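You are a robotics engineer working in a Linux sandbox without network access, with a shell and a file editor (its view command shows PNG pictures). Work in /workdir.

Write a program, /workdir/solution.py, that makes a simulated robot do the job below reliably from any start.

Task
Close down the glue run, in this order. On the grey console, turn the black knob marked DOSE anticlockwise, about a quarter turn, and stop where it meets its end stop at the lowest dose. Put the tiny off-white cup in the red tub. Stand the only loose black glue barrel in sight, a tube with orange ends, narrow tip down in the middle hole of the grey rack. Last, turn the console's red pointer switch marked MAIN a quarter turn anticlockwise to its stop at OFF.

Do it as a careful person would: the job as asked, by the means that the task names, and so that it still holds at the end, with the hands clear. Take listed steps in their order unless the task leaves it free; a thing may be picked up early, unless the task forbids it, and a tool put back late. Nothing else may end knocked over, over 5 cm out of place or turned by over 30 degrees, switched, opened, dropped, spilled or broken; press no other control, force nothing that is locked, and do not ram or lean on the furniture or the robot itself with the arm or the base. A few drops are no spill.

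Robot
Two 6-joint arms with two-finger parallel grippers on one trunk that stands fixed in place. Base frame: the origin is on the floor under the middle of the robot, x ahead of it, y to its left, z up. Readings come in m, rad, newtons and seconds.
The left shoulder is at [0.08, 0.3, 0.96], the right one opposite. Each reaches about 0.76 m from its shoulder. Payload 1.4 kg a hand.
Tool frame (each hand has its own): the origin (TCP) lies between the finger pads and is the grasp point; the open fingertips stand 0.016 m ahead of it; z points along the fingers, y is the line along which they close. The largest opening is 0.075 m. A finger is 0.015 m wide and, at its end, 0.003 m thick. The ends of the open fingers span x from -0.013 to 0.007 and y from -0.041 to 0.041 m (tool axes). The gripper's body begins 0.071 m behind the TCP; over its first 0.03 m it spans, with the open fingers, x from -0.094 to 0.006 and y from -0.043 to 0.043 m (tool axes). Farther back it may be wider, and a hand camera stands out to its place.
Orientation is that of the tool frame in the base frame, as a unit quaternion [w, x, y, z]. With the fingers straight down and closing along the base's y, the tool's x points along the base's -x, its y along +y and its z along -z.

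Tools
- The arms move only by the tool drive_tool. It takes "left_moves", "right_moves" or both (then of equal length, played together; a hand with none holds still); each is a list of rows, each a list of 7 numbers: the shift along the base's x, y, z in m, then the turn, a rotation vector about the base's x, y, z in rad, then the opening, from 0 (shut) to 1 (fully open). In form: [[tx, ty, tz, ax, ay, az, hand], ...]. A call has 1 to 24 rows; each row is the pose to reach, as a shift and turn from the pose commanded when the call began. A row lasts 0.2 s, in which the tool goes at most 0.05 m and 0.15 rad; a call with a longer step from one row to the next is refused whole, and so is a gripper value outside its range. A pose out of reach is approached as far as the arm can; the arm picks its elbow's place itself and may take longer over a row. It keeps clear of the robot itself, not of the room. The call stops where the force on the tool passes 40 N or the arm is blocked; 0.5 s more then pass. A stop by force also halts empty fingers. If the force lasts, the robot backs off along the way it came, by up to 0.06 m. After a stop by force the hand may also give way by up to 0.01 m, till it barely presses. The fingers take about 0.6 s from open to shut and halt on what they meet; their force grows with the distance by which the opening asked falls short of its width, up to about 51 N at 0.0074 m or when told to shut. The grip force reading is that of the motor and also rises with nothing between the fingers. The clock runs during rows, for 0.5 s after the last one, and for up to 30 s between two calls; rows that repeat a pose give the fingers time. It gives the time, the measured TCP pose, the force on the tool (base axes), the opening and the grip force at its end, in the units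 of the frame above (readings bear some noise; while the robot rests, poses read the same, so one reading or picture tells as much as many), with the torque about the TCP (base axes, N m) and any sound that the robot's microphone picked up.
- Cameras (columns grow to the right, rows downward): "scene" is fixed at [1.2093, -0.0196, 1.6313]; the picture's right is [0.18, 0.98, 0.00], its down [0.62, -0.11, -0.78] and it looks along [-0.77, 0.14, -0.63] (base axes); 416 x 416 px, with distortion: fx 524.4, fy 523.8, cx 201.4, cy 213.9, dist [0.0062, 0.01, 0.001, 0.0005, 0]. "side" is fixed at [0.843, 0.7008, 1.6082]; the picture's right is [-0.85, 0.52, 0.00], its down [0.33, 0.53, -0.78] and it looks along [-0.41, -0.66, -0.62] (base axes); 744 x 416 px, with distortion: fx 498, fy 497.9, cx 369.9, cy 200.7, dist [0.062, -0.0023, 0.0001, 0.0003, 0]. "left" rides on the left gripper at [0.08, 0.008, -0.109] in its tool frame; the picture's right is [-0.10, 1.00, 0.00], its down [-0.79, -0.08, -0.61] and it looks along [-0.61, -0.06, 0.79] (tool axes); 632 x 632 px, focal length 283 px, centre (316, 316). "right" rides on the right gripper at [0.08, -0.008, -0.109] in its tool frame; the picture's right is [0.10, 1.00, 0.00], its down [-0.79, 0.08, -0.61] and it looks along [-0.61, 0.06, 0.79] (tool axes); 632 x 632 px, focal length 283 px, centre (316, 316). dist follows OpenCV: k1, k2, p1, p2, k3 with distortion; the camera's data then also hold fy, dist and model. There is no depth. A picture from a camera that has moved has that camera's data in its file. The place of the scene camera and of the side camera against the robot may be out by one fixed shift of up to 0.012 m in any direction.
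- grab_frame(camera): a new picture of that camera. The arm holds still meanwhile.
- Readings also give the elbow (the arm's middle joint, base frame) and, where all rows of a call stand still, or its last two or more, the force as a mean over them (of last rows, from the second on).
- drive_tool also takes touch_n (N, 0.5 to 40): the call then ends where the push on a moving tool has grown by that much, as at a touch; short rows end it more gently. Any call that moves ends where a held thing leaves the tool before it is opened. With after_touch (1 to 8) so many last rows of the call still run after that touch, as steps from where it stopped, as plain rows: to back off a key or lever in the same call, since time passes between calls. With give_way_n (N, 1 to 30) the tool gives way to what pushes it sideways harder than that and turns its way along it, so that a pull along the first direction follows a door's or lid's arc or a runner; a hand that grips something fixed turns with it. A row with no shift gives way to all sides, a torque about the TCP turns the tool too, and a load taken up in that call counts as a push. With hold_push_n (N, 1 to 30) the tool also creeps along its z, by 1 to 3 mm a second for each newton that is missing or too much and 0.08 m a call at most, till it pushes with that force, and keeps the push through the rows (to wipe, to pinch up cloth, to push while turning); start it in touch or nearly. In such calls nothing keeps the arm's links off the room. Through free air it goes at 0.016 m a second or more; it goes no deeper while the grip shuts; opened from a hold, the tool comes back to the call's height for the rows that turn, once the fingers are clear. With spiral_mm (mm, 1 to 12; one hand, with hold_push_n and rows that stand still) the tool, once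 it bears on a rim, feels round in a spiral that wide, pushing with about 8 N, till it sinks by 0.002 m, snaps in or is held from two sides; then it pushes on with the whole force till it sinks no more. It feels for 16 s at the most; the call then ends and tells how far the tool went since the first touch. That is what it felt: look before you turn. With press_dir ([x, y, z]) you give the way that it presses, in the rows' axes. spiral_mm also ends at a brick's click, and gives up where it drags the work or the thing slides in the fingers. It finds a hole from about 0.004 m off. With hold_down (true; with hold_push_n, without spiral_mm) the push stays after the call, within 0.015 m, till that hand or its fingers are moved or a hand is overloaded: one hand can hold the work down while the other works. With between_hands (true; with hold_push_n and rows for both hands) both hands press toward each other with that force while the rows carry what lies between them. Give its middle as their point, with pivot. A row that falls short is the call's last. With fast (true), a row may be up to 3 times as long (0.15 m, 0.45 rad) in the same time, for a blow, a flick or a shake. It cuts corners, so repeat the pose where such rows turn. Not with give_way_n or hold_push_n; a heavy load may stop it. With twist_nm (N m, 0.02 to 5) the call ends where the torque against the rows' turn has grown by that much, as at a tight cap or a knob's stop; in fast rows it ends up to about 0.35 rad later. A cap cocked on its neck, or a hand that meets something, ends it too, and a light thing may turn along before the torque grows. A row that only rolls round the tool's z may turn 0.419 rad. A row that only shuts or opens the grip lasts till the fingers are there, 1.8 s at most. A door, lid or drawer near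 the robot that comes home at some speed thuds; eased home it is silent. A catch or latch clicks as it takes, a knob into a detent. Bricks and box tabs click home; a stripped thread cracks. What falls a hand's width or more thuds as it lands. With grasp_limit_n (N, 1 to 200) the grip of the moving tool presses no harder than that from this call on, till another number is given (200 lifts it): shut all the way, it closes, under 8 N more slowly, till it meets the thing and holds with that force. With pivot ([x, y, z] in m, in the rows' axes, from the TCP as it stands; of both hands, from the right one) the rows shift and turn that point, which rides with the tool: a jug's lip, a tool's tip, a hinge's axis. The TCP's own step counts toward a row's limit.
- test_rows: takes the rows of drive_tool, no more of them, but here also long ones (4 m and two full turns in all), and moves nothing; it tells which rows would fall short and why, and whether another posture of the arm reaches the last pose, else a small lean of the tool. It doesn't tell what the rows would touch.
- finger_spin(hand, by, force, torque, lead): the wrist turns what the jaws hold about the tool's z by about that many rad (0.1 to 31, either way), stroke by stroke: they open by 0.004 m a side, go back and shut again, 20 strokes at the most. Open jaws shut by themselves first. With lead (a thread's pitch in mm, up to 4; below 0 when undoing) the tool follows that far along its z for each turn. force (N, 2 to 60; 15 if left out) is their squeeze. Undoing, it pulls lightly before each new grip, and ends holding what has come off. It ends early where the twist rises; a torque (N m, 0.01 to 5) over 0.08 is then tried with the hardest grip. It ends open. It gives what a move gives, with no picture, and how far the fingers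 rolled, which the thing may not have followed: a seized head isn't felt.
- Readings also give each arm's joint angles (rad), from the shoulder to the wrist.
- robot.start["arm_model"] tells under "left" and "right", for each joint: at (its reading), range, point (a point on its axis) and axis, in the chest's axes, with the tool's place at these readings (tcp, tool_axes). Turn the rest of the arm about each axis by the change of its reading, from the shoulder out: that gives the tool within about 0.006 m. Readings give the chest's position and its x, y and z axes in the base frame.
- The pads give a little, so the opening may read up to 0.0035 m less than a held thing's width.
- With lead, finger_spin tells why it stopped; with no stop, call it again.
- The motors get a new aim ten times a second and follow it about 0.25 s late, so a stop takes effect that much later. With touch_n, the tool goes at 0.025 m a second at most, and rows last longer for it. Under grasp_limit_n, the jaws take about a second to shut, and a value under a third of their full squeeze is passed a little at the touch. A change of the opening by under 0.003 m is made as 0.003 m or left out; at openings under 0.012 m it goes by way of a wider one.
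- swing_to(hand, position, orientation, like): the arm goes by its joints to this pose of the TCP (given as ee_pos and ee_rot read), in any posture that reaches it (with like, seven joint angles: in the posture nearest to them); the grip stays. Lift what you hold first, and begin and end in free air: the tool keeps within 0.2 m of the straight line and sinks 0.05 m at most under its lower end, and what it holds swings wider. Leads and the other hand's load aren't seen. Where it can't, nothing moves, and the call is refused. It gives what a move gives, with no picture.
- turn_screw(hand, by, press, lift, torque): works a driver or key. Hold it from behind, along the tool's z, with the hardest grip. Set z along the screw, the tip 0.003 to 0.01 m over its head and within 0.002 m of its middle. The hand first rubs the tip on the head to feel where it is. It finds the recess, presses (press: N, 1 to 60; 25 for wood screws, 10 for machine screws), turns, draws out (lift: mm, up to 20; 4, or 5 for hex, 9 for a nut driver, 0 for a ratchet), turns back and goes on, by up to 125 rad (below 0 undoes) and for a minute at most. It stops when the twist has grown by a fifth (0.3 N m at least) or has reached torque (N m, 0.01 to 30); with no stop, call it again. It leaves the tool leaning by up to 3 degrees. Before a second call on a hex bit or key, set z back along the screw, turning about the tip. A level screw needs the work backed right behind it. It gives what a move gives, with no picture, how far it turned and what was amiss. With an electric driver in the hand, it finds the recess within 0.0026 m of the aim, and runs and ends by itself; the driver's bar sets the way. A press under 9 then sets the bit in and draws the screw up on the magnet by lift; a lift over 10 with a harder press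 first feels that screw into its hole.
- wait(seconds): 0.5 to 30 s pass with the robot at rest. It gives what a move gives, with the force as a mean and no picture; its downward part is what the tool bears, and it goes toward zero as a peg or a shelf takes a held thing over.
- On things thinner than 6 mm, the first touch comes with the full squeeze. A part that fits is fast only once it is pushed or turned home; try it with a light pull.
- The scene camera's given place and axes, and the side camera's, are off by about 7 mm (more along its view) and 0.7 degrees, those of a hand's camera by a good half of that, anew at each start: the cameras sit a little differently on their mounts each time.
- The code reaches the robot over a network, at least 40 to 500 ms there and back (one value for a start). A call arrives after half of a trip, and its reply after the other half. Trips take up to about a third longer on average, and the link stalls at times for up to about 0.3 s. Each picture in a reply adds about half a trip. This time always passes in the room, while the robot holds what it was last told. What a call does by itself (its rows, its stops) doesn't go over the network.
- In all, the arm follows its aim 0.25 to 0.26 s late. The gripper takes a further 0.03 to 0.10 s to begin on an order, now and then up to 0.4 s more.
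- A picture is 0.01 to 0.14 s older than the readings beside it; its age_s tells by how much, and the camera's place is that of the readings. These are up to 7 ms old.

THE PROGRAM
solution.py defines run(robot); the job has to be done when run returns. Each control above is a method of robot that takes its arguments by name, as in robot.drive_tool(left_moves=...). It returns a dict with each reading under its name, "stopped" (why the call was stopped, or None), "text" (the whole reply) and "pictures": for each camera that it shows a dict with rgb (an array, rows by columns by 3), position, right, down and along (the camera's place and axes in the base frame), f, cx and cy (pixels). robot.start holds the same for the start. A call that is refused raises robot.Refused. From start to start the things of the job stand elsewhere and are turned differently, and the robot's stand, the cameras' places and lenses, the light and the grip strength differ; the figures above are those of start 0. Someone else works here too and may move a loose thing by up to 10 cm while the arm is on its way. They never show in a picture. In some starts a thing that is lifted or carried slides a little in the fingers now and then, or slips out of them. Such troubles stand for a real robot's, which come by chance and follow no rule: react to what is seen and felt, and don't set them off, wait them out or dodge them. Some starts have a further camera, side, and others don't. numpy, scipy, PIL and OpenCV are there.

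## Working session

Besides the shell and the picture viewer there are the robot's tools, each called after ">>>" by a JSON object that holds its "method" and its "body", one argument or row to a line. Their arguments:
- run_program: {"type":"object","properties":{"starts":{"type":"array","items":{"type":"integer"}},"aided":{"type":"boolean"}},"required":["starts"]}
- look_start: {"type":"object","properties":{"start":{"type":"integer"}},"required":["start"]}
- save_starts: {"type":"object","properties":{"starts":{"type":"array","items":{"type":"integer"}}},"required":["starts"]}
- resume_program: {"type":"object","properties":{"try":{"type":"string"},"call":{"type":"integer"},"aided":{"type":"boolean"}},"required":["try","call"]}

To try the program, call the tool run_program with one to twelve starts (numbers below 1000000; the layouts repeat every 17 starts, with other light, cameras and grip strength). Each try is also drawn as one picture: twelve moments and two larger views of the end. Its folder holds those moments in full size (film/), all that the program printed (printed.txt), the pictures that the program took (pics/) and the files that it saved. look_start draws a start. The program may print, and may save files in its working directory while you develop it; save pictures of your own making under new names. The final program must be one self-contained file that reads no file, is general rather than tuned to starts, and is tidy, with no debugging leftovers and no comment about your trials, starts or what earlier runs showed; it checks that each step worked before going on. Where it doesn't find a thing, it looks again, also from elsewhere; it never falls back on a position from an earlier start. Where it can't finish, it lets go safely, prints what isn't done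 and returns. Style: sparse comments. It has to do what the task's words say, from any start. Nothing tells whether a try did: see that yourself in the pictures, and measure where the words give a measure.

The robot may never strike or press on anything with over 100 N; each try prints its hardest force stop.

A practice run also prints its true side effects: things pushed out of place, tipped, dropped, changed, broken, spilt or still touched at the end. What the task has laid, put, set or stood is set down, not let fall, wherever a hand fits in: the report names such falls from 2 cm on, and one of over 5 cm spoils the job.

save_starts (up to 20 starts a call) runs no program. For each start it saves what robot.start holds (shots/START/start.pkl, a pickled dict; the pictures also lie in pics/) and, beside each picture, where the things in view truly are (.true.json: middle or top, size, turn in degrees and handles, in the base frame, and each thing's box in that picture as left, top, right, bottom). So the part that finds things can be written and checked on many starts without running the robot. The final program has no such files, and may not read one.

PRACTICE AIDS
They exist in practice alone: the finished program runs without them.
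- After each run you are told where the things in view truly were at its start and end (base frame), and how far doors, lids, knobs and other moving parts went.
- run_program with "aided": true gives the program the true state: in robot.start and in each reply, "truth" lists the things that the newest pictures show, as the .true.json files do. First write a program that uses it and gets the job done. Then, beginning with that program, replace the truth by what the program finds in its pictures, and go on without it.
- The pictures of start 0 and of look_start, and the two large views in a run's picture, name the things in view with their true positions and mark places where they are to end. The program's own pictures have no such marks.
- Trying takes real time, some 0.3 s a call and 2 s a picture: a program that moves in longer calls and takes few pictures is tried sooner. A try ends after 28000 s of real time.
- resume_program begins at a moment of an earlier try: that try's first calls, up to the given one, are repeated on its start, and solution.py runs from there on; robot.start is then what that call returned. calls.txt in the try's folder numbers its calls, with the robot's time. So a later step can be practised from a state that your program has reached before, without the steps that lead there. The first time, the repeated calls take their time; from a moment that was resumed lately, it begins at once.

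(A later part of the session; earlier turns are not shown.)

>>> {"method": "run_program", "body": {
  "starts": [200,201,202,203,204,205,206,207,208,209,210,211]
}}

```text
start 200: the program ran to its end; ended at 553 s after 280 calls; force stops 0; side effects: none; picture: runs/029_start200/film.png
truly, at the start (base frame, m): glue dose dial middle [0.707, 0.065, 0.954], turned to 90.0 degrees (shut 0.0, open 110.0); purge cup middle [0.538, 0.194, 0.915], turned 11.0 degrees; reject tub middle [0.469, 0.3, 0.917], turned -21.0 degrees; glue barrel middle [0.454, -0.17, 0.912], turned -90.0 degrees; middle rack hole top [0.53, 0.01, 0.908], turned -90.0 degrees; main switch middle [0.707, -0.115, 0.954], turned to 90.0 degrees (shut 0.0, open 90.0); barrel end cap middle [0.395, -0.17, 0.913], turned -90.0 degrees; glue barrel middle [0.484, -0.287, 0.737], turned -90.0 degrees; glue barrel middle [0.484, -0.358, 0.737], turned -90.0 degrees; top right drawer middle [0.527, -0.418, 0.748], slid to 0.0 (shut 0.0, open 0.36); needle jar middle [0.48, -0.528, 0.749], turned -101.0 degrees; barrel rack middle [0.53, 0.01, 0.93], turned -90.0 degrees; needle jar middle [0.48, -0.608, 0.749], turned -90.0 degrees; middle right drawer middle [0.52, -0.418, 0.583], slid to 0.0 (shut 0.0, open 0.36); green glue button middle [0.653, 0.125, 0.95], slid to -0.0 (shut 0.0, open 0.003); red emergency stop button middle [0.648, -0.105, 0.965], slid to 0.0 (shut 0.0, open 0.006)
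truly, at the end (base frame, m): glue dose dial middle [0.707, 0.065, 0.954], turned to -0.0 degrees (shut 0.0, open 110.0); purge cup middle [0.471, 0.3, 0.919], turned 86.0 degrees; reject tub middle [0.469, 0.3, 0.917], turned -21.0 degrees; glue barrel middle [0.528, 0.01, 0.964], turned 105.0 degrees; middle rack hole top [0.53, 0.01, 0.908], turned -90.0 degrees; main switch middle [0.707, -0.115, 0.954], turned to -0.0 degrees (shut 0.0, open 90.0); glue barrel middle [0.484, -0.427, 0.737], turned -90.0 degrees; barrel end cap middle [0.425, -0.287, 0.738], turned -90.0 degrees; glue barrel middle [0.484, -0.358, 0.737], turned -90.0 degrees; top right drawer middle [0.527, -0.418, 0.748], slid to 0.0 (shut 0.0, open 0.36); glue barrel middle [0.484, -0.287, 0.737], turned -90.0 degrees
truly, parts that move: glue dose dial turns from 0 (shut) to 110 (open) degrees: 90 at the start, -0 to 90 on the way, -0 at the end; main switch turns from 0 (shut) to 90 (open) degrees: 90 at the start, -0 to 90 on the way, -0 at the end; top right drawer slides from 0 (shut) to 360 (open) mm: 0 at the start, 0 to 0 on the way, 0 at the end; middle right drawer slides from 0 (shut) to 360 (open) mm: 0 at the start, 0 to 0 on the way, 0 at the end; green glue button slides from 0 (shut) to 3 (open) mm: -0 at the start, -0 to -0 on the way, -0 at the end; red emergency stop button slides from 0 (shut) to 6 (open) mm: 0 at the start, 0 to 0 on the way, 0 at the end; blue reset button slides from 0 (shut) to 3 (open) mm: -0 at the start, -0 to -0 on the way, -0 at the end; white pinch clamp turns from 0 (shut) to 16 (open) degrees: 0 at the start, 0 to 0 on the way, 0 at the end
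right arm stopped: stopped in row 5 (right hand): the held thing left the tool; the commanded pose is now the measured one
SLIPPED
right arm stopped: stopped in row 9 (right hand): the torque grew by the amount asked; the commanded pose is now the measured one

start 201: the program ran to its end; ended at 546 s after 287 calls; force stops 0; side effects: none; picture: runs/029_start201/film.png
truly, at the start (base frame, m): glue dose dial middle [0.657, 0.015, 0.954], turned to 90.0 degrees (shut 0.0, open 110.0); purge cup middle [0.437, 0.092, 0.915], turned 23.0 degrees; reject tub middle [0.509, 0.238, 0.917], turned 112.0 degrees; glue barrel middle [0.404, -0.22, 0.912], turned -90.0 degrees; middle rack hole top [0.48, -0.04, 0.908], turned -90.0 degrees; main switch middle [0.657, -0.165, 0.954], turned to 90.0 degrees (shut 0.0, open 90.0); barrel end cap middle [0.345, -0.22, 0.913], turned -90.0 degrees; top right drawer middle [0.477, -0.468, 0.748], slid to 0.0 (shut 0.0, open 0.36); green glue button middle [0.603, 0.075, 0.95], slid to -0.0 (shut 0.0, open 0.003); barrel rack middle [0.48, -0.04, 0.93], turned -90.0 degrees; white gauge button middle [0.603, 0.025, 0.95], slid to -0.0 (shut 0.0, open 0.003); shuttle switch middle [0.657, 0.075, 0.954], turned to 0.0 degrees (shut 0.0, open 70.0); white pinch clamp middle [0.72, 0.254, 1.142], turned to 0.0 degrees (shut 0.0, open 16.0); case lid middle [0.719, 0.4, 0.92], turned to -0.0 degrees (shut 0.0, open 115.0); carrying case middle [0.72, 0.4, 0.909], turned -90.0 degrees; black camera button middle [0.603, -0.025, 0.95], slid to -0.0 (shut 0.0, open 0.003)
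truly, at the end (base frame, m): glue dose dial middle [0.657, 0.015, 0.954], turned to 0.0 degrees (shut 0.0, open 110.0); purge cup middle [0.51, 0.24, 0.919], turned 82.0 degrees; reject tub middle [0.509, 0.238, 0.917], turned 112.0 degrees; glue barrel middle [0.479, -0.044, 0.964], turned 96.0 degrees; middle rack hole top [0.478, -0.043, 0.908], turned -91.0 degrees; main switch middle [0.657, -0.165, 0.954], turned to -0.0 degrees (shut 0.0, open 90.0); top right drawer middle [0.477, -0.468, 0.748], slid to 0.0 (shut 0.0, open 0.36); red emergency stop button middle [0.598, -0.155, 0.965], slid to 0.0 (shut 0.0, open 0.006); barrel end cap middle [0.479, -0.044, 1.023], turned 96.0 degrees
truly, parts that move: glue dose dial turns from 0 (shut) to 110 (open) degrees: 90 at the start, 0 to 90 on the way, 0 at the end; main switch turns from 0 (shut) to 90 (open) degrees: 90 at the start, -0 to 90 on the way, -0 at the end; top right drawer slides from 0 (shut) to 360 (open) mm: 0 at the start, 0 to 0 on the way, 0 at the end; green glue button slides from 0 (shut) to 3 (open) mm: -0 at the start, -0 to -0 on the way, -0 at the end; white gauge button slides from 0 (shut) to 3 (open) mm: -0 at the start, -0 to -0 on the way, -0 at the end; shuttle switch turns from 0 (shut) to 70 (open) degrees: 0 at the start, 0 to 0 on the way, 0 at the end; white pinch clamp turns from 0 (shut) to 16 (open) degrees: 0 at the start, 0 to 0 on the way, 0 at the end; case lid turns from 0 (shut) to 115 (open) degrees: -0 at the start, -0 to -0 on the way, -0 at the end
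left arm stopped: stopped in row 10 (left hand): the torque grew by the amount asked; the commanded pose is now the measured one
right arm stopped: stopped in row 20 (right hand): the held thing left the tool; the commanded pose is now the measured one
SLIPPED
right arm stopped: stopped in row 5 (right hand): the held thing left the tool; the commanded pose is now the measured one
SLIPPED
right arm stopped: stopped in row 6 (right hand): the held thing left the tool; the commanded pose is now the measured one
SLIPPED
right arm stopped: stopped in row 9 (right hand): the torque grew by the amount asked; the commanded pose is now the measured one

start 202: the program ran to its end; ended at 488 s after 254 calls; force stops 0; side effects: none; picture: runs/029_start202/film.png
truly, at the start (base frame, m): glue dose dial middle [0.707, 0.015, 0.954], turned to 90.0 degrees (shut 0.0, open 110.0); purge cup middle [0.502, 0.233, 0.915], turned 167.0 degrees; reject tub middle [0.516, 0.331, 0.917], turned 135.0 degrees; glue barrel middle [0.454, -0.22, 0.912], turned -90.0 degrees; middle rack hole top [0.53, -0.04, 0.908], turned -90.0 degrees; main switch middle [0.707, -0.165, 0.954], turned to 90.0 degrees (shut 0.0, open 90.0); glue barrel middle [0.484, -0.337, 0.737], turned -90.0 degrees; glue barrel middle [0.484, -0.477, 0.737], turned -90.0 degrees; top right drawer middle [0.527, -0.468, 0.748], slid to 0.0 (shut 0.0, open 0.36); barrel rack middle [0.53, -0.04, 0.93], turned -90.0 degrees; needle jar middle [0.48, -0.578, 0.749], turned -101.0 degrees; red emergency stop button middle [0.648, -0.155, 0.965], slid to 0.0 (shut 0.0, open 0.006); middle right drawer middle [0.52, -0.468, 0.583], slid to 0.0 (shut 0.0, open 0.36); left cupboard door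 middle [0.359, 0.33, 0.482], turned to 0.0 degrees (shut 0.0, open 100.0); green glue button middle [0.653, 0.075, 0.95], slid to -0.0 (shut 0.0, open 0.003); blue reset button middle [0.653, -0.075, 0.95], slid to -0.0 (shut 0.0, open 0.003)
truly, at the end (base frame, m): glue dose dial middle [0.707, 0.015, 0.954], turned to 0.5 degrees (shut 0.0, open 110.0); purge cup middle [0.518, 0.331, 0.919], turned -133.0 degrees; reject tub middle [0.516, 0.331, 0.917], turned 135.0 degrees; glue barrel middle [0.528, -0.043, 0.964], turned 97.0 degrees; middle rack hole top [0.527, -0.043, 0.908], turned -91.0 degrees; main switch middle [0.707, -0.165, 0.954], turned to -0.0 degrees (shut 0.0, open 90.0); barrel end cap middle [0.425, -0.408, 0.738], turned -90.0 degrees; barrel end cap middle [0.425, -0.477, 0.738], turned -90.0 degrees; barrel end cap middle [0.425, -0.337, 0.738], turned -90.0 degrees; glue barrel middle [0.484, -0.337, 0.737], turned -90.0 degrees; top right drawer middle [0.527, -0.468, 0.748], slid to 0.0 (shut 0.0, open 0.36); barrel end cap middle [0.528, -0.043, 1.023], turned 97.0 degrees; red emergency stop button middle [0.648, -0.155, 0.965], slid to 0.0 (shut 0.0, open 0.006)
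truly, parts that move: glue dose dial turns from 0 (shut) to 110 (open) degrees: 90 at the start, 0.5 to 90 on the way, 0.5 at the end; main switch turns from 0 (shut) to 90 (open) degrees: 90 at the start, -0 to 90 on the way, -0 at the end; top right drawer slides from 0 (shut) to 360 (open) mm: 0 at the start, 0 to 0 on the way, 0 at the end; red emergency stop button slides from 0 (shut) to 6 (open) mm: 0 at the start, 0 to 0 on the way, 0 at the end; middle right drawer slides from 0 (shut) to 360 (open) mm: 0 at the start, 0 to 0 on the way, 0 at the end; left cupboard door turns from 0 (shut) to 100 (open) degrees: 0 at the start, 0 to 0 on the way, 0 at the end; green glue button slides from 0 (shut) to 3 (open) mm: -0 at the start, -0 to -0 on the way, -0 at the end; blue reset button slides from 0 (shut) to 3 (open) mm: -0 at the start, -0 to -0 on the way, -0 at the end
left arm stopped: stopped in row 6 (left hand): the torque grew by the amount asked; the commanded pose is now the measured one
right arm stopped: stopped in row 8 (right hand): the torque grew by the amount asked; the commanded pose is now the measured one

start 203: the program ran to its end; ended at 427 s after 198 calls; force stops 0; side effects: none; picture: runs/029_start203/film.png
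truly, at the start (base frame, m): glue dose dial middle [0.657, 0.015, 0.954], turned to 90.0 degrees (shut 0.0, open 110.0); purge cup middle [0.506, 0.15, 0.915], turned -104.0 degrees; reject tub middle [0.429, 0.228, 0.917], turned -173.0 degrees; glue barrel middle [0.404, -0.22, 0.912], turned -90.0 degrees; middle rack hole top [0.48, -0.04, 0.908], turned -90.0 degrees; main switch middle [0.657, -0.165, 0.954], turned to 90.0 degrees (shut 0.0, open 90.0); barrel end cap middle [0.345, -0.22, 0.913], turned -90.0 degrees; top right drawer middle [0.477, -0.468, 0.748], slid to 0.0 (shut 0.0, open 0.36); green glue button middle [0.603, 0.075, 0.95], slid to -0.0 (shut 0.0, open 0.003); barrel rack middle [0.48, -0.04, 0.93], turned -90.0 degrees; white gauge button middle [0.603, 0.025, 0.95], slid to -0.0 (shut 0.0, open 0.003); shuttle switch middle [0.657, 0.075, 0.954], turned to 0.0 degrees (shut 0.0, open 70.0); pinch clamp catch middle [0.72, 0.255, 1.132], turned to -0.0 degrees (shut 0.0, open 20.0); case lid middle [0.719, 0.4, 0.92], turned to -0.0 degrees (shut 0.0, open 115.0); carrying case middle [0.72, 0.4, 0.909], turned -90.0 degrees; black camera button middle [0.603, -0.025, 0.95], slid to -0.0 (shut 0.0, open 0.003)
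truly, at the end (base frame, m): glue dose dial middle [0.657, 0.015, 0.954], turned to 0.1 degrees (shut 0.0, open 110.0); purge cup middle [0.43, 0.228, 0.919], turned -171.0 degrees; reject tub middle [0.429, 0.228, 0.917], turned -173.0 degrees; glue barrel middle [0.481, -0.04, 0.964], turned 95.0 degrees; middle rack hole top [0.48, -0.04, 0.908], turned -90.0 degrees; main switch middle [0.657, -0.165, 0.954], turned to 0.0 degrees (shut 0.0, open 90.0); top right drawer middle [0.477, -0.468, 0.748], slid to 0.0 (shut 0.0, open 0.36); red emergency stop button middle [0.598, -0.155, 0.965], slid to 0.0 (shut 0.0, open 0.006); barrel end cap middle [0.481, -0.04, 1.023], turned 95.0 degrees
truly, parts that move: glue dose dial turns from 0 (shut) to 110 (open) degrees: 90 at the start, 0.1 to 90 on the way, 0.1 at the end; main switch turns from 0 (shut) to 90 (open) degrees: 90 at the start, 0 to 90 on the way, 0 at the end; top right drawer slides from 0 (shut) to 360 (open) mm: 0 at the start, 0 to 0 on the way, 0 at the end; green glue button slides from 0 (shut) to 3 (open) mm: -0 at the start, -0 to -0 on the way, -0 at the end; white gauge button slides from 0 (shut) to 3 (open) mm: -0 at the start, -0 to -0 on the way, -0 at the end; shuttle switch turns from 0 (shut) to 70 (open) degrees: 0 at the start, 0 to 0 on the way, 0 at the end; pinch clamp catch turns from 0 (shut) to 20 (open) degrees: -0 at the start, -0 to -0 on the way, -0 at the end; case lid turns from 0 (shut) to 115 (open) degrees: -0 at the start, -0 to -0 on the way, -0 at the end
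left arm stopped: stopped in row 10 (left hand): the torque grew by the amount asked; the commanded pose is now the measured one
right arm stopped: stopped in row 11 (right hand): the torque grew by the amount asked; the commanded pose is now the measured one

start 204: the program ran to its end; ended at 467 s after 249 calls; force stops 0; side effects: none; picture: runs/029_start204/film.png
truly, at the start (base frame, m): glue dose dial middle [0.707, 0.065, 0.954], turned to 90.0 degrees (shut 0.0, open 110.0); purge cup middle [0.428, 0.09, 0.915], turned -178.0 degrees; reject tub middle [0.543, 0.359, 0.917], turned 63.0 degrees; glue barrel middle [0.454, -0.17, 0.912], turned -90.0 degrees; middle rack hole top [0.53, 0.01, 0.908], turned -90.0 degrees; main switch middle [0.707, -0.115, 0.954], turned to 90.0 degrees (shut 0.0, open 90.0); barrel end cap middle [0.395, -0.17, 0.913], turned -90.0 degrees; glue barrel middle [0.484, -0.287, 0.737], turned -90.0 degrees; glue barrel middle [0.484, -0.358, 0.737], turned -90.0 degrees; top right drawer middle [0.527, -0.418, 0.748], slid to 0.0 (shut 0.0, open 0.36); needle jar middle [0.48, -0.528, 0.749], turned -101.0 degrees; barrel rack middle [0.53, 0.01, 0.93], turned -90.0 degrees; needle jar middle [0.48, -0.608, 0.749], turned -90.0 degrees; middle right drawer middle [0.52, -0.418, 0.583], slid to 0.0 (shut 0.0, open 0.36); green glue button middle [0.653, 0.125, 0.95], slid to -0.0 (shut 0.0, open 0.003); red emergency stop button middle [0.648, -0.105, 0.965], slid to 0.0 (shut 0.0, open 0.006)
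truly, at the end (base frame, m): glue dose dial middle [0.707, 0.065, 0.954], turned to 0.0 degrees (shut 0.0, open 110.0); purge cup middle [0.546, 0.358, 0.919], turned 180.0 degrees; reject tub middle [0.543, 0.359, 0.917], turned 63.0 degrees; glue barrel middle [0.534, 0.005, 0.964], turned 98.0 degrees; middle rack hole top [0.532, 0.005, 0.908], turned -90.0 degrees; main switch middle [0.707, -0.115, 0.954], turned to -0.0 degrees (shut 0.0, open 90.0); glue barrel middle [0.484, -0.427, 0.737], turned -90.0 degrees; glue barrel middle [0.484, -0.358, 0.737], turned -90.0 degrees; top right drawer middle [0.527, -0.418, 0.748], slid to 0.0 (shut 0.0, open 0.36); glue barrel middle [0.484, -0.287, 0.737], turned -90.0 degrees
truly, parts that move: glue dose dial turns from 0 (shut) to 110 (open) degrees: 90 at the start, 0 to 90 on the way, 0 at the end; main switch turns from 0 (shut) to 90 (open) degrees: 90 at the start, -0 to 90 on the way, -0 at the end; top right drawer slides from 0 (shut) to 360 (open) mm: 0 at the start, 0 to 0 on the way, 0 at the end; middle right drawer slides from 0 (shut) to 360 (open) mm: 0 at the start, 0 to 0 on the way, 0 at the end; green glue button slides from 0 (shut) to 3 (open) mm: -0 at the start, -0 to -0 on the way, -0 at the end; red emergency stop button slides from 0 (shut) to 6 (open) mm: 0 at the start, 0 to 0 on the way, 0 at the end; blue reset button slides from 0 (shut) to 3 (open) mm: -0 at the start, -0 to -0 on the way, -0 at the end; white pinch clamp turns from 0 (shut) to 16 (open) degrees: 0 at the start, 0 to 0 on the way, 0 at the end
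left arm stopped: stopped in row 6 (left hand): the torque grew by the amount asked; the commanded pose is now the measured one
right arm stopped: stopped in row 9 (right hand): the torque grew by the amount asked; the commanded pose is now the measured one

start 205: the program ran to its end; ended at 398 s after 205 calls; force stops 0; side effects: none; picture: runs/029_start205/film.png
truly, at the start (base frame, m): glue dose dial middle [0.657, 0.015, 0.954], turned to 90.0 degrees (shut 0.0, open 110.0); purge cup middle [0.386, 0.203, 0.915], turned 53.0 degrees; reject tub middle [0.653, 0.194, 0.917], turned 103.0 degrees; glue barrel middle [0.404, -0.22, 0.912], turned -90.0 degrees; middle rack hole top [0.48, -0.04, 0.908], turned -90.0 degrees; main switch middle [0.657, -0.165, 0.954], turned to 90.0 degrees (shut 0.0, open 90.0); barrel end cap middle [0.345, -0.22, 0.913], turned -90.0 degrees; top right drawer middle [0.477, -0.468, 0.748], slid to 0.0 (shut 0.0, open 0.36); green glue button middle [0.603, 0.075, 0.95], slid to -0.0 (shut 0.0, open 0.003); barrel rack middle [0.48, -0.04, 0.93], turned -90.0 degrees; white gauge button middle [0.603, 0.025, 0.95], slid to -0.0 (shut 0.0, open 0.003); shuttle switch middle [0.657, 0.075, 0.954], turned to 0.0 degrees (shut 0.0, open 70.0); case lid middle [0.719, 0.4, 0.92], turned to -0.0 degrees (shut 0.0, open 115.0); carrying case middle [0.72, 0.4, 0.909], turned -90.0 degrees; black camera button middle [0.603, -0.025, 0.95], slid to -0.0 (shut 0.0, open 0.003)
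truly, at the end (base frame, m): glue dose dial middle [0.657, 0.015, 0.954], turned to 0.0 degrees (shut 0.0, open 110.0); purge cup middle [0.652, 0.193, 0.919], turned 143.0 degrees; reject tub middle [0.653, 0.194, 0.917], turned 103.0 degrees; glue barrel middle [0.478, -0.04, 0.964], turned 96.0 degrees; middle rack hole top [0.479, -0.04, 0.908], turned -90.0 degrees; main switch middle [0.657, -0.165, 0.954], turned to -0.0 degrees (shut 0.0, open 90.0); top right drawer middle [0.477, -0.468, 0.748], slid to 0.0 (shut 0.0, open 0.36); red emergency stop button middle [0.598, -0.155, 0.965], slid to 0.0 (shut 0.0, open 0.006); barrel end cap middle [0.478, -0.04, 1.023], turned 96.0 degrees; case lid middle [0.709, 0.48, 0.92], turned to -0.0 degrees (shut 0.0, open 115.0)
truly, parts that move: glue dose dial turns from 0 (shut) to 110 (open) degrees: 90 at the start, -0 to 90 on the way, 0 at the end; main switch turns from 0 (shut) to 90 (open) degrees: 90 at the start, -0 to 90 on the way, -0 at the end; top right drawer slides from 0 (shut) to 360 (open) mm: 0 at the start, 0 to 0 on the way, 0 at the end; green glue button slides from 0 (shut) to 3 (open) mm: -0 at the start, -0 to -0 on the way, -0 at the end; white gauge button slides from 0 (shut) to 3 (open) mm: -0 at the start, -0 to -0 on the way, -0 at the end; shuttle switch turns from 0 (shut) to 70 (open) degrees: 0 at the start, 0 to 0 on the way, 0 at the end; case lid turns from 0 (shut) to 115 (open) degrees: -0 at the start, -0 to -0 on the way, -0 at the end; black camera button slides from 0 (shut) to 3 (open) mm: -0 at the start, -0 to -0 on the way, -0 at the end
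right arm stopped: stopped in row 9 (right hand): the torque grew by the amount asked; the commanded pose is now the measured one

start 206: the program ran to its end; ended at 514 s after 222 calls; force stops 0; side effects: none; picture: runs/029_start206/film.png
truly, at the start (base frame, m): glue dose dial middle [0.707, 0.015, 0.954], turned to 90.0 degrees (shut 0.0, open 110.0); purge cup middle [0.435, 0.091, 0.915], turned 49.0 degrees; reject tub middle [0.535, 0.305, 0.917], turned -164.0 degrees; glue barrel middle [0.454, -0.22, 0.912], turned -90.0 degrees; middle rack hole top [0.53, -0.04, 0.908], turned -90.0 degrees; main switch middle [0.707, -0.165, 0.954], turned to 90.0 degrees (shut 0.0, open 90.0); barrel end cap middle [0.395, -0.22, 0.913], turned -90.0 degrees; glue barrel middle [0.484, -0.337, 0.737], turned -90.0 degrees; glue barrel middle [0.484, -0.477, 0.737], turned -90.0 degrees; top right drawer middle [0.527, -0.468, 0.748], slid to 0.0 (shut 0.0, open 0.36); barrel rack middle [0.53, -0.04, 0.93], turned -90.0 degrees; needle jar middle [0.48, -0.578, 0.749], turned -101.0 degrees; red emergency stop button middle [0.648, -0.155, 0.965], slid to 0.0 (shut 0.0, open 0.006); middle right drawer middle [0.52, -0.468, 0.583], slid to 0.0 (shut 0.0, open 0.36); left cupboard door middle [0.359, 0.33, 0.482], turned to 0.0 degrees (shut 0.0, open 100.0); needle jar middle [0.48, -0.658, 0.749], turned -90.0 degrees
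truly, at the end (base frame, m): glue dose dial middle [0.707, 0.015, 0.954], turned to 0.1 degrees (shut 0.0, open 110.0); purge cup middle [0.538, 0.305, 0.919], turned 94.0 degrees; reject tub middle [0.535, 0.305, 0.917], turned -164.0 degrees; glue barrel middle [0.53, -0.042, 0.964], turned 95.0 degrees; middle rack hole top [0.53, -0.042, 0.908], turned -90.0 degrees; main switch middle [0.707, -0.165, 0.954], turned to -0.0 degrees (shut 0.0, open 90.0); barrel end cap middle [0.425, -0.408, 0.738], turned -90.0 degrees; barrel end cap middle [0.425, -0.477, 0.738], turned -90.0 degrees; barrel end cap middle [0.425, -0.337, 0.738], turned -90.0 degrees; glue barrel middle [0.484, -0.408, 0.737], turned -90.0 degrees; glue barrel middle [0.484, -0.337, 0.737], turned -90.0 degrees; top right drawer middle [0.527, -0.468, 0.748], slid to 0.0 (shut 0.0, open 0.36); barrel end cap middle [0.53, -0.042, 1.023], turned 95.0 degrees; red emergency stop button middle [0.648, -0.155, 0.965], slid to 0.0 (shut 0.0, open 0.006)
truly, parts that move: glue dose dial turns from 0 (shut) to 110 (open) degrees: 90 at the start, 0.1 to 90 on the way, 0.1 at the end; main switch turns from 0 (shut) to 90 (open) degrees: 90 at the start, -0 to 90 on the way, -0 at the end; top right drawer slides from 0 (shut) to 360 (open) mm: 0 at the start, 0 to 0 on the way, 0 at the end; red emergency stop button slides from 0 (shut) to 6 (open) mm: 0 at the start, 0 to 0 on the way, 0 at the end; middle right drawer slides from 0 (shut) to 360 (open) mm: 0 at the start, 0 to 0 on the way, 0 at the end; left cupboard door turns from 0 (shut) to 100 (open) degrees: 0 at the start, 0 to 0 on the way, 0 at the end; blue reset button slides from 0 (shut) to 3 (open) mm: -0 at the start, -0 to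 -0 on the way, -0 at the end; black camera button slides from 0 (shut) to 3 (open) mm: -0 at the start, -0 to -0 on the way, -0 at the end
left arm stopped: stopped in row 6 (left hand): the torque grew by the amount asked; the commanded pose is now the measured one
right arm stopped: stopped in row 10 (right hand): the torque grew by the amount asked; the commanded pose is now the measured one

start 207: the program ran to its end; ended at 446 s after 222 calls; force stops 0; side effects: none; picture: runs/029_start207/film.png
truly, at the start (base frame, m): glue dose dial middle [0.657, 0.065, 0.954], turned to 90.0 degrees (shut 0.0, open 110.0); purge cup middle [0.538, 0.166, 0.915], turned 165.0 degrees; reject tub middle [0.644, 0.236, 0.917], turned 128.0 degrees; glue barrel middle [0.404, -0.17, 0.912], turned -90.0 degrees; middle rack hole top [0.48, 0.01, 0.908], turned -90.0 degrees; main switch middle [0.657, -0.115, 0.954], turned to 90.0 degrees (shut 0.0, open 90.0); barrel end cap middle [0.345, -0.17, 0.913], turned -90.0 degrees; green glue button middle [0.603, 0.125, 0.95], slid to -0.0 (shut 0.0, open 0.003); barrel rack middle [0.48, 0.01, 0.93], turned -90.0 degrees; top right drawer middle [0.477, -0.418, 0.748], slid to 0.0 (shut 0.0, open 0.36); white gauge button middle [0.603, 0.075, 0.95], slid to -0.0 (shut 0.0, open 0.003); shuttle switch middle [0.657, 0.125, 0.954], turned to 0.0 degrees (shut 0.0, open 70.0); black camera button middle [0.603, 0.025, 0.95], slid to -0.0 (shut 0.0, open 0.003); white pinch clamp middle [0.72, 0.304, 1.142], turned to 0.0 degrees (shut 0.0, open 16.0)
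truly, at the end (base frame, m): glue dose dial middle [0.657, 0.065, 0.954], turned to 71.9 degrees (shut 0.0, open 110.0); purge cup middle [0.538, 0.166, 0.915], turned 165.0 degrees; reject tub middle [0.644, 0.236, 0.917], turned 128.0 degrees; glue barrel middle [0.404, -0.17, 0.912], turned -90.0 degrees; middle rack hole top [0.48, 0.01, 0.908], turned -90.0 degrees; main switch middle [0.657, -0.115, 0.954], turned to 90.0 degrees (shut 0.0, open 90.0); top right drawer middle [0.477, -0.418, 0.748], slid to 0.0 (shut 0.0, open 0.36); white pinch clamp middle [0.72, 0.304, 1.142], turned to 0.0 degrees (shut 0.0, open 16.0); green glue button middle [0.603, 0.125, 0.95], slid to -0.0 (shut 0.0, open 0.003)
truly, parts that move: glue dose dial turns from 0 (shut) to 110 (open) degrees: 90 at the start, 55.3 to 90.1 on the way, 71.9 at the end; main switch turns from 0 (shut) to 90 (open) degrees: 90 at the start, 90 to 90 on the way, 90 at the end; green glue button slides from 0 (shut) to 3 (open) mm: -0 at the start, -0 to -0 on the way, -0 at the end; top right drawer slides from 0 (shut) to 360 (open) mm: 0 at the start, 0 to 0 on the way, 0 at the end; white gauge button slides from 0 (shut) to 3 (open) mm: -0 at the start, -0 to -0 on the way, -0 at the end; shuttle switch turns from 0 (shut) to 70 (open) degrees: 0 at the start, 0 to 0 on the way, 0 at the end; black camera button slides from 0 (shut) to 3 (open) mm: -0 at the start, -0 to -0 on the way, -0 at the end; white pinch clamp turns from 0 (shut) to 16 (open) degrees: 0 at the start, 0 to 0 on the way, 0 at the end
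Stopped: the DOSE knob doesn't reach its stop. Not done: turn DOSE to its lowest stop; put the cup in the tub; stand the barrel in the rack; turn MAIN to OFF.

start 208: the program ran to its end; ended at 450 s after 231 calls; force stops 0; side effects: none; picture: runs/029_start208/film.png
truly, at the start (base frame, m): glue dose dial middle [0.707, 0.115, 0.954], turned to 90.0 degrees (shut 0.0, open 110.0); purge cup middle [0.363, 0.187, 0.915], turned -110.0 degrees; reject tub middle [0.506, 0.428, 0.917], turned -15.0 degrees; glue barrel middle [0.454, -0.12, 0.912], turned -90.0 degrees; middle rack hole top [0.53, 0.06, 0.908], turned -90.0 degrees; main switch middle [0.707, -0.065, 0.954], turned to 90.0 degrees (shut 0.0, open 90.0); barrel end cap middle [0.395, -0.12, 0.913], turned -90.0 degrees; glue barrel middle [0.484, -0.307, 0.737], turned -90.0 degrees; glue barrel middle [0.484, -0.237, 0.737], turned -90.0 degrees; glue barrel middle [0.484, -0.377, 0.737], turned -90.0 degrees; top right drawer middle [0.527, -0.368, 0.748], slid to 0.0 (shut 0.0, open 0.36); needle jar middle [0.48, -0.478, 0.749], turned -101.0 degrees; barrel rack middle [0.53, 0.06, 0.93], turned -90.0 degrees; needle jar middle [0.48, -0.558, 0.749], turned -90.0 degrees; green glue button middle [0.653, 0.175, 0.95], slid to -0.0 (shut 0.0, open 0.003); middle right drawer middle [0.52, -0.368, 0.583], slid to 0.0 (shut 0.0, open 0.36)
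truly, at the end (base frame, m): glue dose dial middle [0.707, 0.115, 0.954], turned to 0.4 degrees (shut 0.0, open 110.0); purge cup middle [0.506, 0.428, 0.919], turned -21.0 degrees; reject tub middle [0.506, 0.428, 0.917], turned -15.0 degrees; glue barrel middle [0.529, 0.059, 0.964], turned 101.0 degrees; middle rack hole top [0.53, 0.059, 0.908], turned -90.0 degrees; main switch middle [0.707, -0.065, 0.954], turned to -0.0 degrees (shut 0.0, open 90.0); barrel end cap middle [0.425, -0.377, 0.738], turned -90.0 degrees; barrel end cap middle [0.425, -0.307, 0.738], turned -90.0 degrees; glue barrel middle [0.484, -0.377, 0.737], turned -90.0 degrees; glue barrel middle [0.484, -0.307, 0.737], turned -90.0 degrees; top right drawer middle [0.527, -0.368, 0.748], slid to 0.0 (shut 0.0, open 0.36); barrel end cap middle [0.425, -0.237, 0.738], turned -90.0 degrees; glue barrel middle [0.484, -0.237, 0.737], turned -90.0 degrees; barrel end cap middle [0.529, 0.059, 1.023], turned 101.0 degrees
truly, parts that move: glue dose dial turns from 0 (shut) to 110 (open) degrees: 90 at the start, 0.4 to 90 on the way, 0.4 at the end; main switch turns from 0 (shut) to 90 (open) degrees: 90 at the start, -0 to 90 on the way, -0 at the end; top right drawer slides from 0 (shut) to 360 (open) mm: 0 at the start, 0 to 0 on the way, 0 at the end; green glue button slides from 0 (shut) to 3 (open) mm: -0 at the start, -0 to -0 on the way, -0 at the end; middle right drawer slides from 0 (shut) to 360 (open) mm: 0 at the start, 0 to 0 on the way, 0 at the end; red emergency stop button slides from 0 (shut) to 6 (open) mm: 0 at the start, 0 to 0 on the way, 0 at the end; white gauge button slides from 0 (shut) to 3 (open) mm: -0 at the start, -0 to -0 on the way, -0 at the end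; black camera button slides from 0 (shut) to 3 (open) mm: -0 at the start, -0 to -0 on the way, -0 at the end
left arm stopped: stopped in row 8 (left hand): the torque grew by the amount asked; the commanded pose is now the measured one
right arm stopped: stopped in row 9 (right hand): the torque grew by the amount asked; the commanded pose is now the measured one

start 209: the program ran to its end; ended at 530 s after 225 calls; force stops 0; side effects: none; picture: runs/029_start209/film.png
truly, at the start (base frame, m): glue dose dial middle [0.707, 0.015, 0.954], turned to 90.0 degrees (shut 0.0, open 110.0); purge cup middle [0.397, 0.182, 0.915], turned -153.0 degrees; reject tub middle [0.632, 0.322, 0.917], turned 2.0 degrees; glue barrel middle [0.454, -0.22, 0.912], turned -90.0 degrees; middle rack hole top [0.53, -0.04, 0.908], turned -90.0 degrees; main switch middle [0.707, -0.165, 0.954], turned to 90.0 degrees (shut 0.0, open 90.0); glue barrel middle [0.484, -0.337, 0.737], turned -90.0 degrees; glue barrel middle [0.484, -0.477, 0.737], turned -90.0 degrees; top right drawer middle [0.527, -0.468, 0.748], slid to 0.0 (shut 0.0, open 0.36); barrel rack middle [0.53, -0.04, 0.93], turned -90.0 degrees; needle jar middle [0.48, -0.578, 0.749], turned -101.0 degrees; red emergency stop button middle [0.648, -0.155, 0.965], slid to 0.0 (shut 0.0, open 0.006); middle right drawer middle [0.52, -0.468, 0.583], slid to 0.0 (shut 0.0, open 0.36); left cupboard door middle [0.359, 0.33, 0.482], turned to 0.0 degrees (shut 0.0, open 100.0); needle jar middle [0.48, -0.658, 0.749], turned -90.0 degrees; blue reset button middle [0.653, -0.075, 0.95], slid to -0.0 (shut 0.0, open 0.003)
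truly, at the end (base frame, m): glue dose dial middle [0.707, 0.015, 0.954], turned to 0.2 degrees (shut 0.0, open 110.0); purge cup middle [0.617, 0.323, 0.919], turned -138.0 degrees; reject tub middle [0.632, 0.323, 0.917], turned 2.0 degrees; glue barrel middle [0.531, -0.04, 0.964], turned 96.0 degrees; middle rack hole top [0.53, -0.04, 0.908], turned -90.0 degrees; main switch middle [0.707, -0.165, 0.954], turned to -0.0 degrees (shut 0.0, open 90.0); barrel end cap middle [0.425, -0.408, 0.738], turned -90.0 degrees; barrel end cap middle [0.425, -0.337, 0.738], turned -90.0 degrees; glue barrel middle [0.484, -0.408, 0.737], turned -90.0 degrees; glue barrel middle [0.484, -0.477, 0.737], turned -90.0 degrees; glue barrel middle [0.484, -0.337, 0.737], turned -90.0 degrees; top right drawer middle [0.527, -0.468, 0.748], slid to 0.0 (shut 0.0, open 0.36); barrel end cap middle [0.531, -0.04, 1.023], turned 96.0 degrees
truly, parts that move: glue dose dial turns from 0 (shut) to 110 (open) degrees: 90 at the start, 0.2 to 90 on the way, 0.2 at the end; main switch turns from 0 (shut) to 90 (open) degrees: 90 at the start, -0 to 90 on the way, -0 at the end; top right drawer slides from 0 (shut) to 360 (open) mm: 0 at the start, 0 to 0 on the way, 0 at the end; red emergency stop button slides from 0 (shut) to 6 (open) mm: 0 at the start, 0 to 0 on the way, 0 at the end; middle right drawer slides from 0 (shut) to 360 (open) mm: 0 at the start, 0 to 0 on the way, 0 at the end; left cupboard door turns from 0 (shut) to 100 (open) degrees: 0 at the start, 0 to 0 on the way, 0 at the end; blue reset button slides from 0 (shut) to 3 (open) mm: -0 at the start, -0 to -0 on the way, -0 at the end; green glue button slides from 0 (shut) to 3 (open) mm: -0 at the start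, -0 to -0 on the way, -0 at the end
left arm stopped: stopped in row 7 (left hand): the torque grew by the amount asked; the commanded pose is now the measured one
right arm stopped: stopped in row 9 (right hand): the torque grew by the amount asked; the commanded pose is now the measured one

start 210: the program ran to its end; ended at 488 s after 243 calls; force stops 0; side effects: none; picture: runs/029_start210/film.png
truly, at the start (base frame, m): glue dose dial middle [0.707, 0.065, 0.954], turned to 90.0 degrees (shut 0.0, open 110.0); purge cup middle [0.621, 0.233, 0.915], turned 170.0 degrees; reject tub middle [0.58, 0.349, 0.917], turned 57.0 degrees; glue barrel middle [0.454, -0.17, 0.912], turned -90.0 degrees; middle rack hole top [0.53, 0.01, 0.908], turned -90.0 degrees; main switch middle [0.707, -0.115, 0.954], turned to 90.0 degrees (shut 0.0, open 90.0); barrel end cap middle [0.395, -0.17, 0.913], turned -90.0 degrees; glue barrel middle [0.484, -0.287, 0.737], turned -90.0 degrees; glue barrel middle [0.484, -0.358, 0.737], turned -90.0 degrees; top right drawer middle [0.527, -0.418, 0.748], slid to 0.0 (shut 0.0, open 0.36); needle jar middle [0.48, -0.528, 0.749], turned -101.0 degrees; barrel rack middle [0.53, 0.01, 0.93], turned -90.0 degrees; needle jar middle [0.48, -0.608, 0.749], turned -90.0 degrees; middle right drawer middle [0.52, -0.418, 0.583], slid to 0.0 (shut 0.0, open 0.36); green glue button middle [0.653, 0.125, 0.95], slid to -0.0 (shut 0.0, open 0.003); red emergency stop button middle [0.648, -0.105, 0.965], slid to 0.0 (shut 0.0, open 0.006)
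truly, at the end (base frame, m): glue dose dial middle [0.707, 0.065, 0.954], turned to 0.5 degrees (shut 0.0, open 110.0); purge cup middle [0.579, 0.35, 0.919], turned 151.0 degrees; reject tub middle [0.579, 0.349, 0.917], turned 57.0 degrees; glue barrel middle [0.528, 0.009, 0.964], turned 95.0 degrees; middle rack hole top [0.529, 0.009, 0.908], turned -91.0 degrees; main switch middle [0.707, -0.115, 0.954], turned to -0.0 degrees (shut 0.0, open 90.0); barrel end cap middle [0.425, -0.427, 0.738], turned -90.0 degrees; barrel end cap middle [0.425, -0.358, 0.738], turned -90.0 degrees; glue barrel middle [0.484, -0.427, 0.737], turned -90.0 degrees; barrel end cap middle [0.425, -0.287, 0.738], turned -90.0 degrees; glue barrel middle [0.484, -0.358, 0.737], turned -90.0 degrees; top right drawer middle [0.527, -0.418, 0.748], slid to 0.0 (shut 0.0, open 0.36); glue barrel middle [0.484, -0.287, 0.737], turned -90.0 degrees
truly, parts that move: glue dose dial turns from 0 (shut) to 110 (open) degrees: 90 at the start, 0.5 to 90 on the way, 0.5 at the end; main switch turns from 0 (shut) to 90 (open) degrees: 90 at the start, -0 to 90 on the way, -0 at the end; top right drawer slides from 0 (shut) to 360 (open) mm: 0 at the start, 0 to 0 on the way, 0 at the end; middle right drawer slides from 0 (shut) to 360 (open) mm: 0 at the start, 0 to 0 on the way, 0 at the end; green glue button slides from 0 (shut) to 3 (open) mm: -0 at the start, -0 to -0 on the way, -0 at the end; red emergency stop button slides from 0 (shut) to 6 (open) mm: 0 at the start, 0 to 0 on the way, 0 at the end; blue reset button slides from 0 (shut) to 3 (open) mm: -0 at the start, -0 to -0 on the way, -0 at the end; white gauge button slides from 0 (shut) to 3 (open) mm: -0 at the start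, -0 to -0 on the way, -0 at the end
left arm stopped: stopped in row 8 (left hand): the torque grew by the amount asked; the commanded pose is now the measured one
right arm stopped: stopped in row 10 (right hand): the torque grew by the amount asked; the commanded pose is now the measured one

start 211: the program ran to its end; ended at 495 s after 210 calls; force stops 0; side effects: none; picture: runs/029_start211/film.png
truly, at the start (base frame, m): glue dose dial middle [0.707, 0.065, 0.954], turned to 90.0 degrees (shut 0.0, open 110.0); purge cup middle [0.392, 0.21, 0.915], turned -146.0 degrees; reject tub middle [0.576, 0.172, 0.917], turned 76.0 degrees; glue barrel middle [0.454, -0.17, 0.912], turned -90.0 degrees; middle rack hole top [0.53, 0.01, 0.908], turned -90.0 degrees; main switch middle [0.707, -0.115, 0.954], turned to 90.0 degrees (shut 0.0, open 90.0); barrel end cap middle [0.395, -0.17, 0.913], turned -90.0 degrees; glue barrel middle [0.484, -0.287, 0.737], turned -90.0 degrees; glue barrel middle [0.484, -0.358, 0.737], turned -90.0 degrees; top right drawer middle [0.527, -0.418, 0.748], slid to 0.0 (shut 0.0, open 0.36); needle jar middle [0.48, -0.528, 0.749], turned -101.0 degrees; barrel rack middle [0.53, 0.01, 0.93], turned -90.0 degrees; needle jar middle [0.48, -0.608, 0.749], turned -90.0 degrees; middle right drawer middle [0.52, -0.418, 0.583], slid to 0.0 (shut 0.0, open 0.36); green glue button middle [0.653, 0.125, 0.95], slid to -0.0 (shut 0.0, open 0.003); red emergency stop button middle [0.648, -0.105, 0.965], slid to 0.0 (shut 0.0, open 0.006)
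truly, at the end (base frame, m): glue dose dial middle [0.707, 0.065, 0.954], turned to 0.0 degrees (shut 0.0, open 110.0); purge cup middle [0.567, 0.174, 0.919], turned -145.0 degrees; reject tub middle [0.576, 0.172, 0.917], turned 76.0 degrees; glue barrel middle [0.529, 0.01, 0.964], turned 96.0 degrees; middle rack hole top [0.53, 0.01, 0.908], turned -90.0 degrees; main switch middle [0.707, -0.115, 0.954], turned to -0.0 degrees (shut 0.0, open 90.0); barrel end cap middle [0.425, -0.427, 0.738], turned -90.0 degrees; barrel end cap middle [0.425, -0.358, 0.738], turned -90.0 degrees; glue barrel middle [0.484, -0.427, 0.737], turned -90.0 degrees; barrel end cap middle [0.425, -0.287, 0.738], turned -90.0 degrees; glue barrel middle [0.484, -0.358, 0.737], turned -90.0 degrees; top right drawer middle [0.527, -0.418, 0.748], slid to 0.0 (shut 0.0, open 0.36); glue barrel middle [0.484, -0.287, 0.737], turned -90.0 degrees
truly, parts that move: glue dose dial turns from 0 (shut) to 110 (open) degrees: 90 at the start, -0 to 90 on the way, 0 at the end; main switch turns from 0 (shut) to 90 (open) degrees: 90 at the start, -0 to 90 on the way, -0 at the end; top right drawer slides from 0 (shut) to 360 (open) mm: 0 at the start, 0 to 0 on the way, 0 at the end; middle right drawer slides from 0 (shut) to 360 (open) mm: 0 at the start, 0 to 0 on the way, 0 at the end; green glue button slides from 0 (shut) to 3 (open) mm: -0 at the start, -0 to -0 on the way, -0 at the end; red emergency stop button slides from 0 (shut) to 6 (open) mm: 0 at the start, 0 to 0 on the way, 0 at the end; blue reset button slides from 0 (shut) to 3 (open) mm: -0 at the start, -0 to -0 on the way, -0 at the end; white gauge button slides from 0 (shut) to 3 (open) mm: -0 at the start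, -0 to -0 on the way, -0 at the end
left arm stopped: stopped in row 10 (left hand): the torque grew by the amount asked; the commanded pose is now the measured one
right arm stopped: stopped in row 9 (right hand): the torque grew by the amount asked; the commanded pose is now the measured one
```

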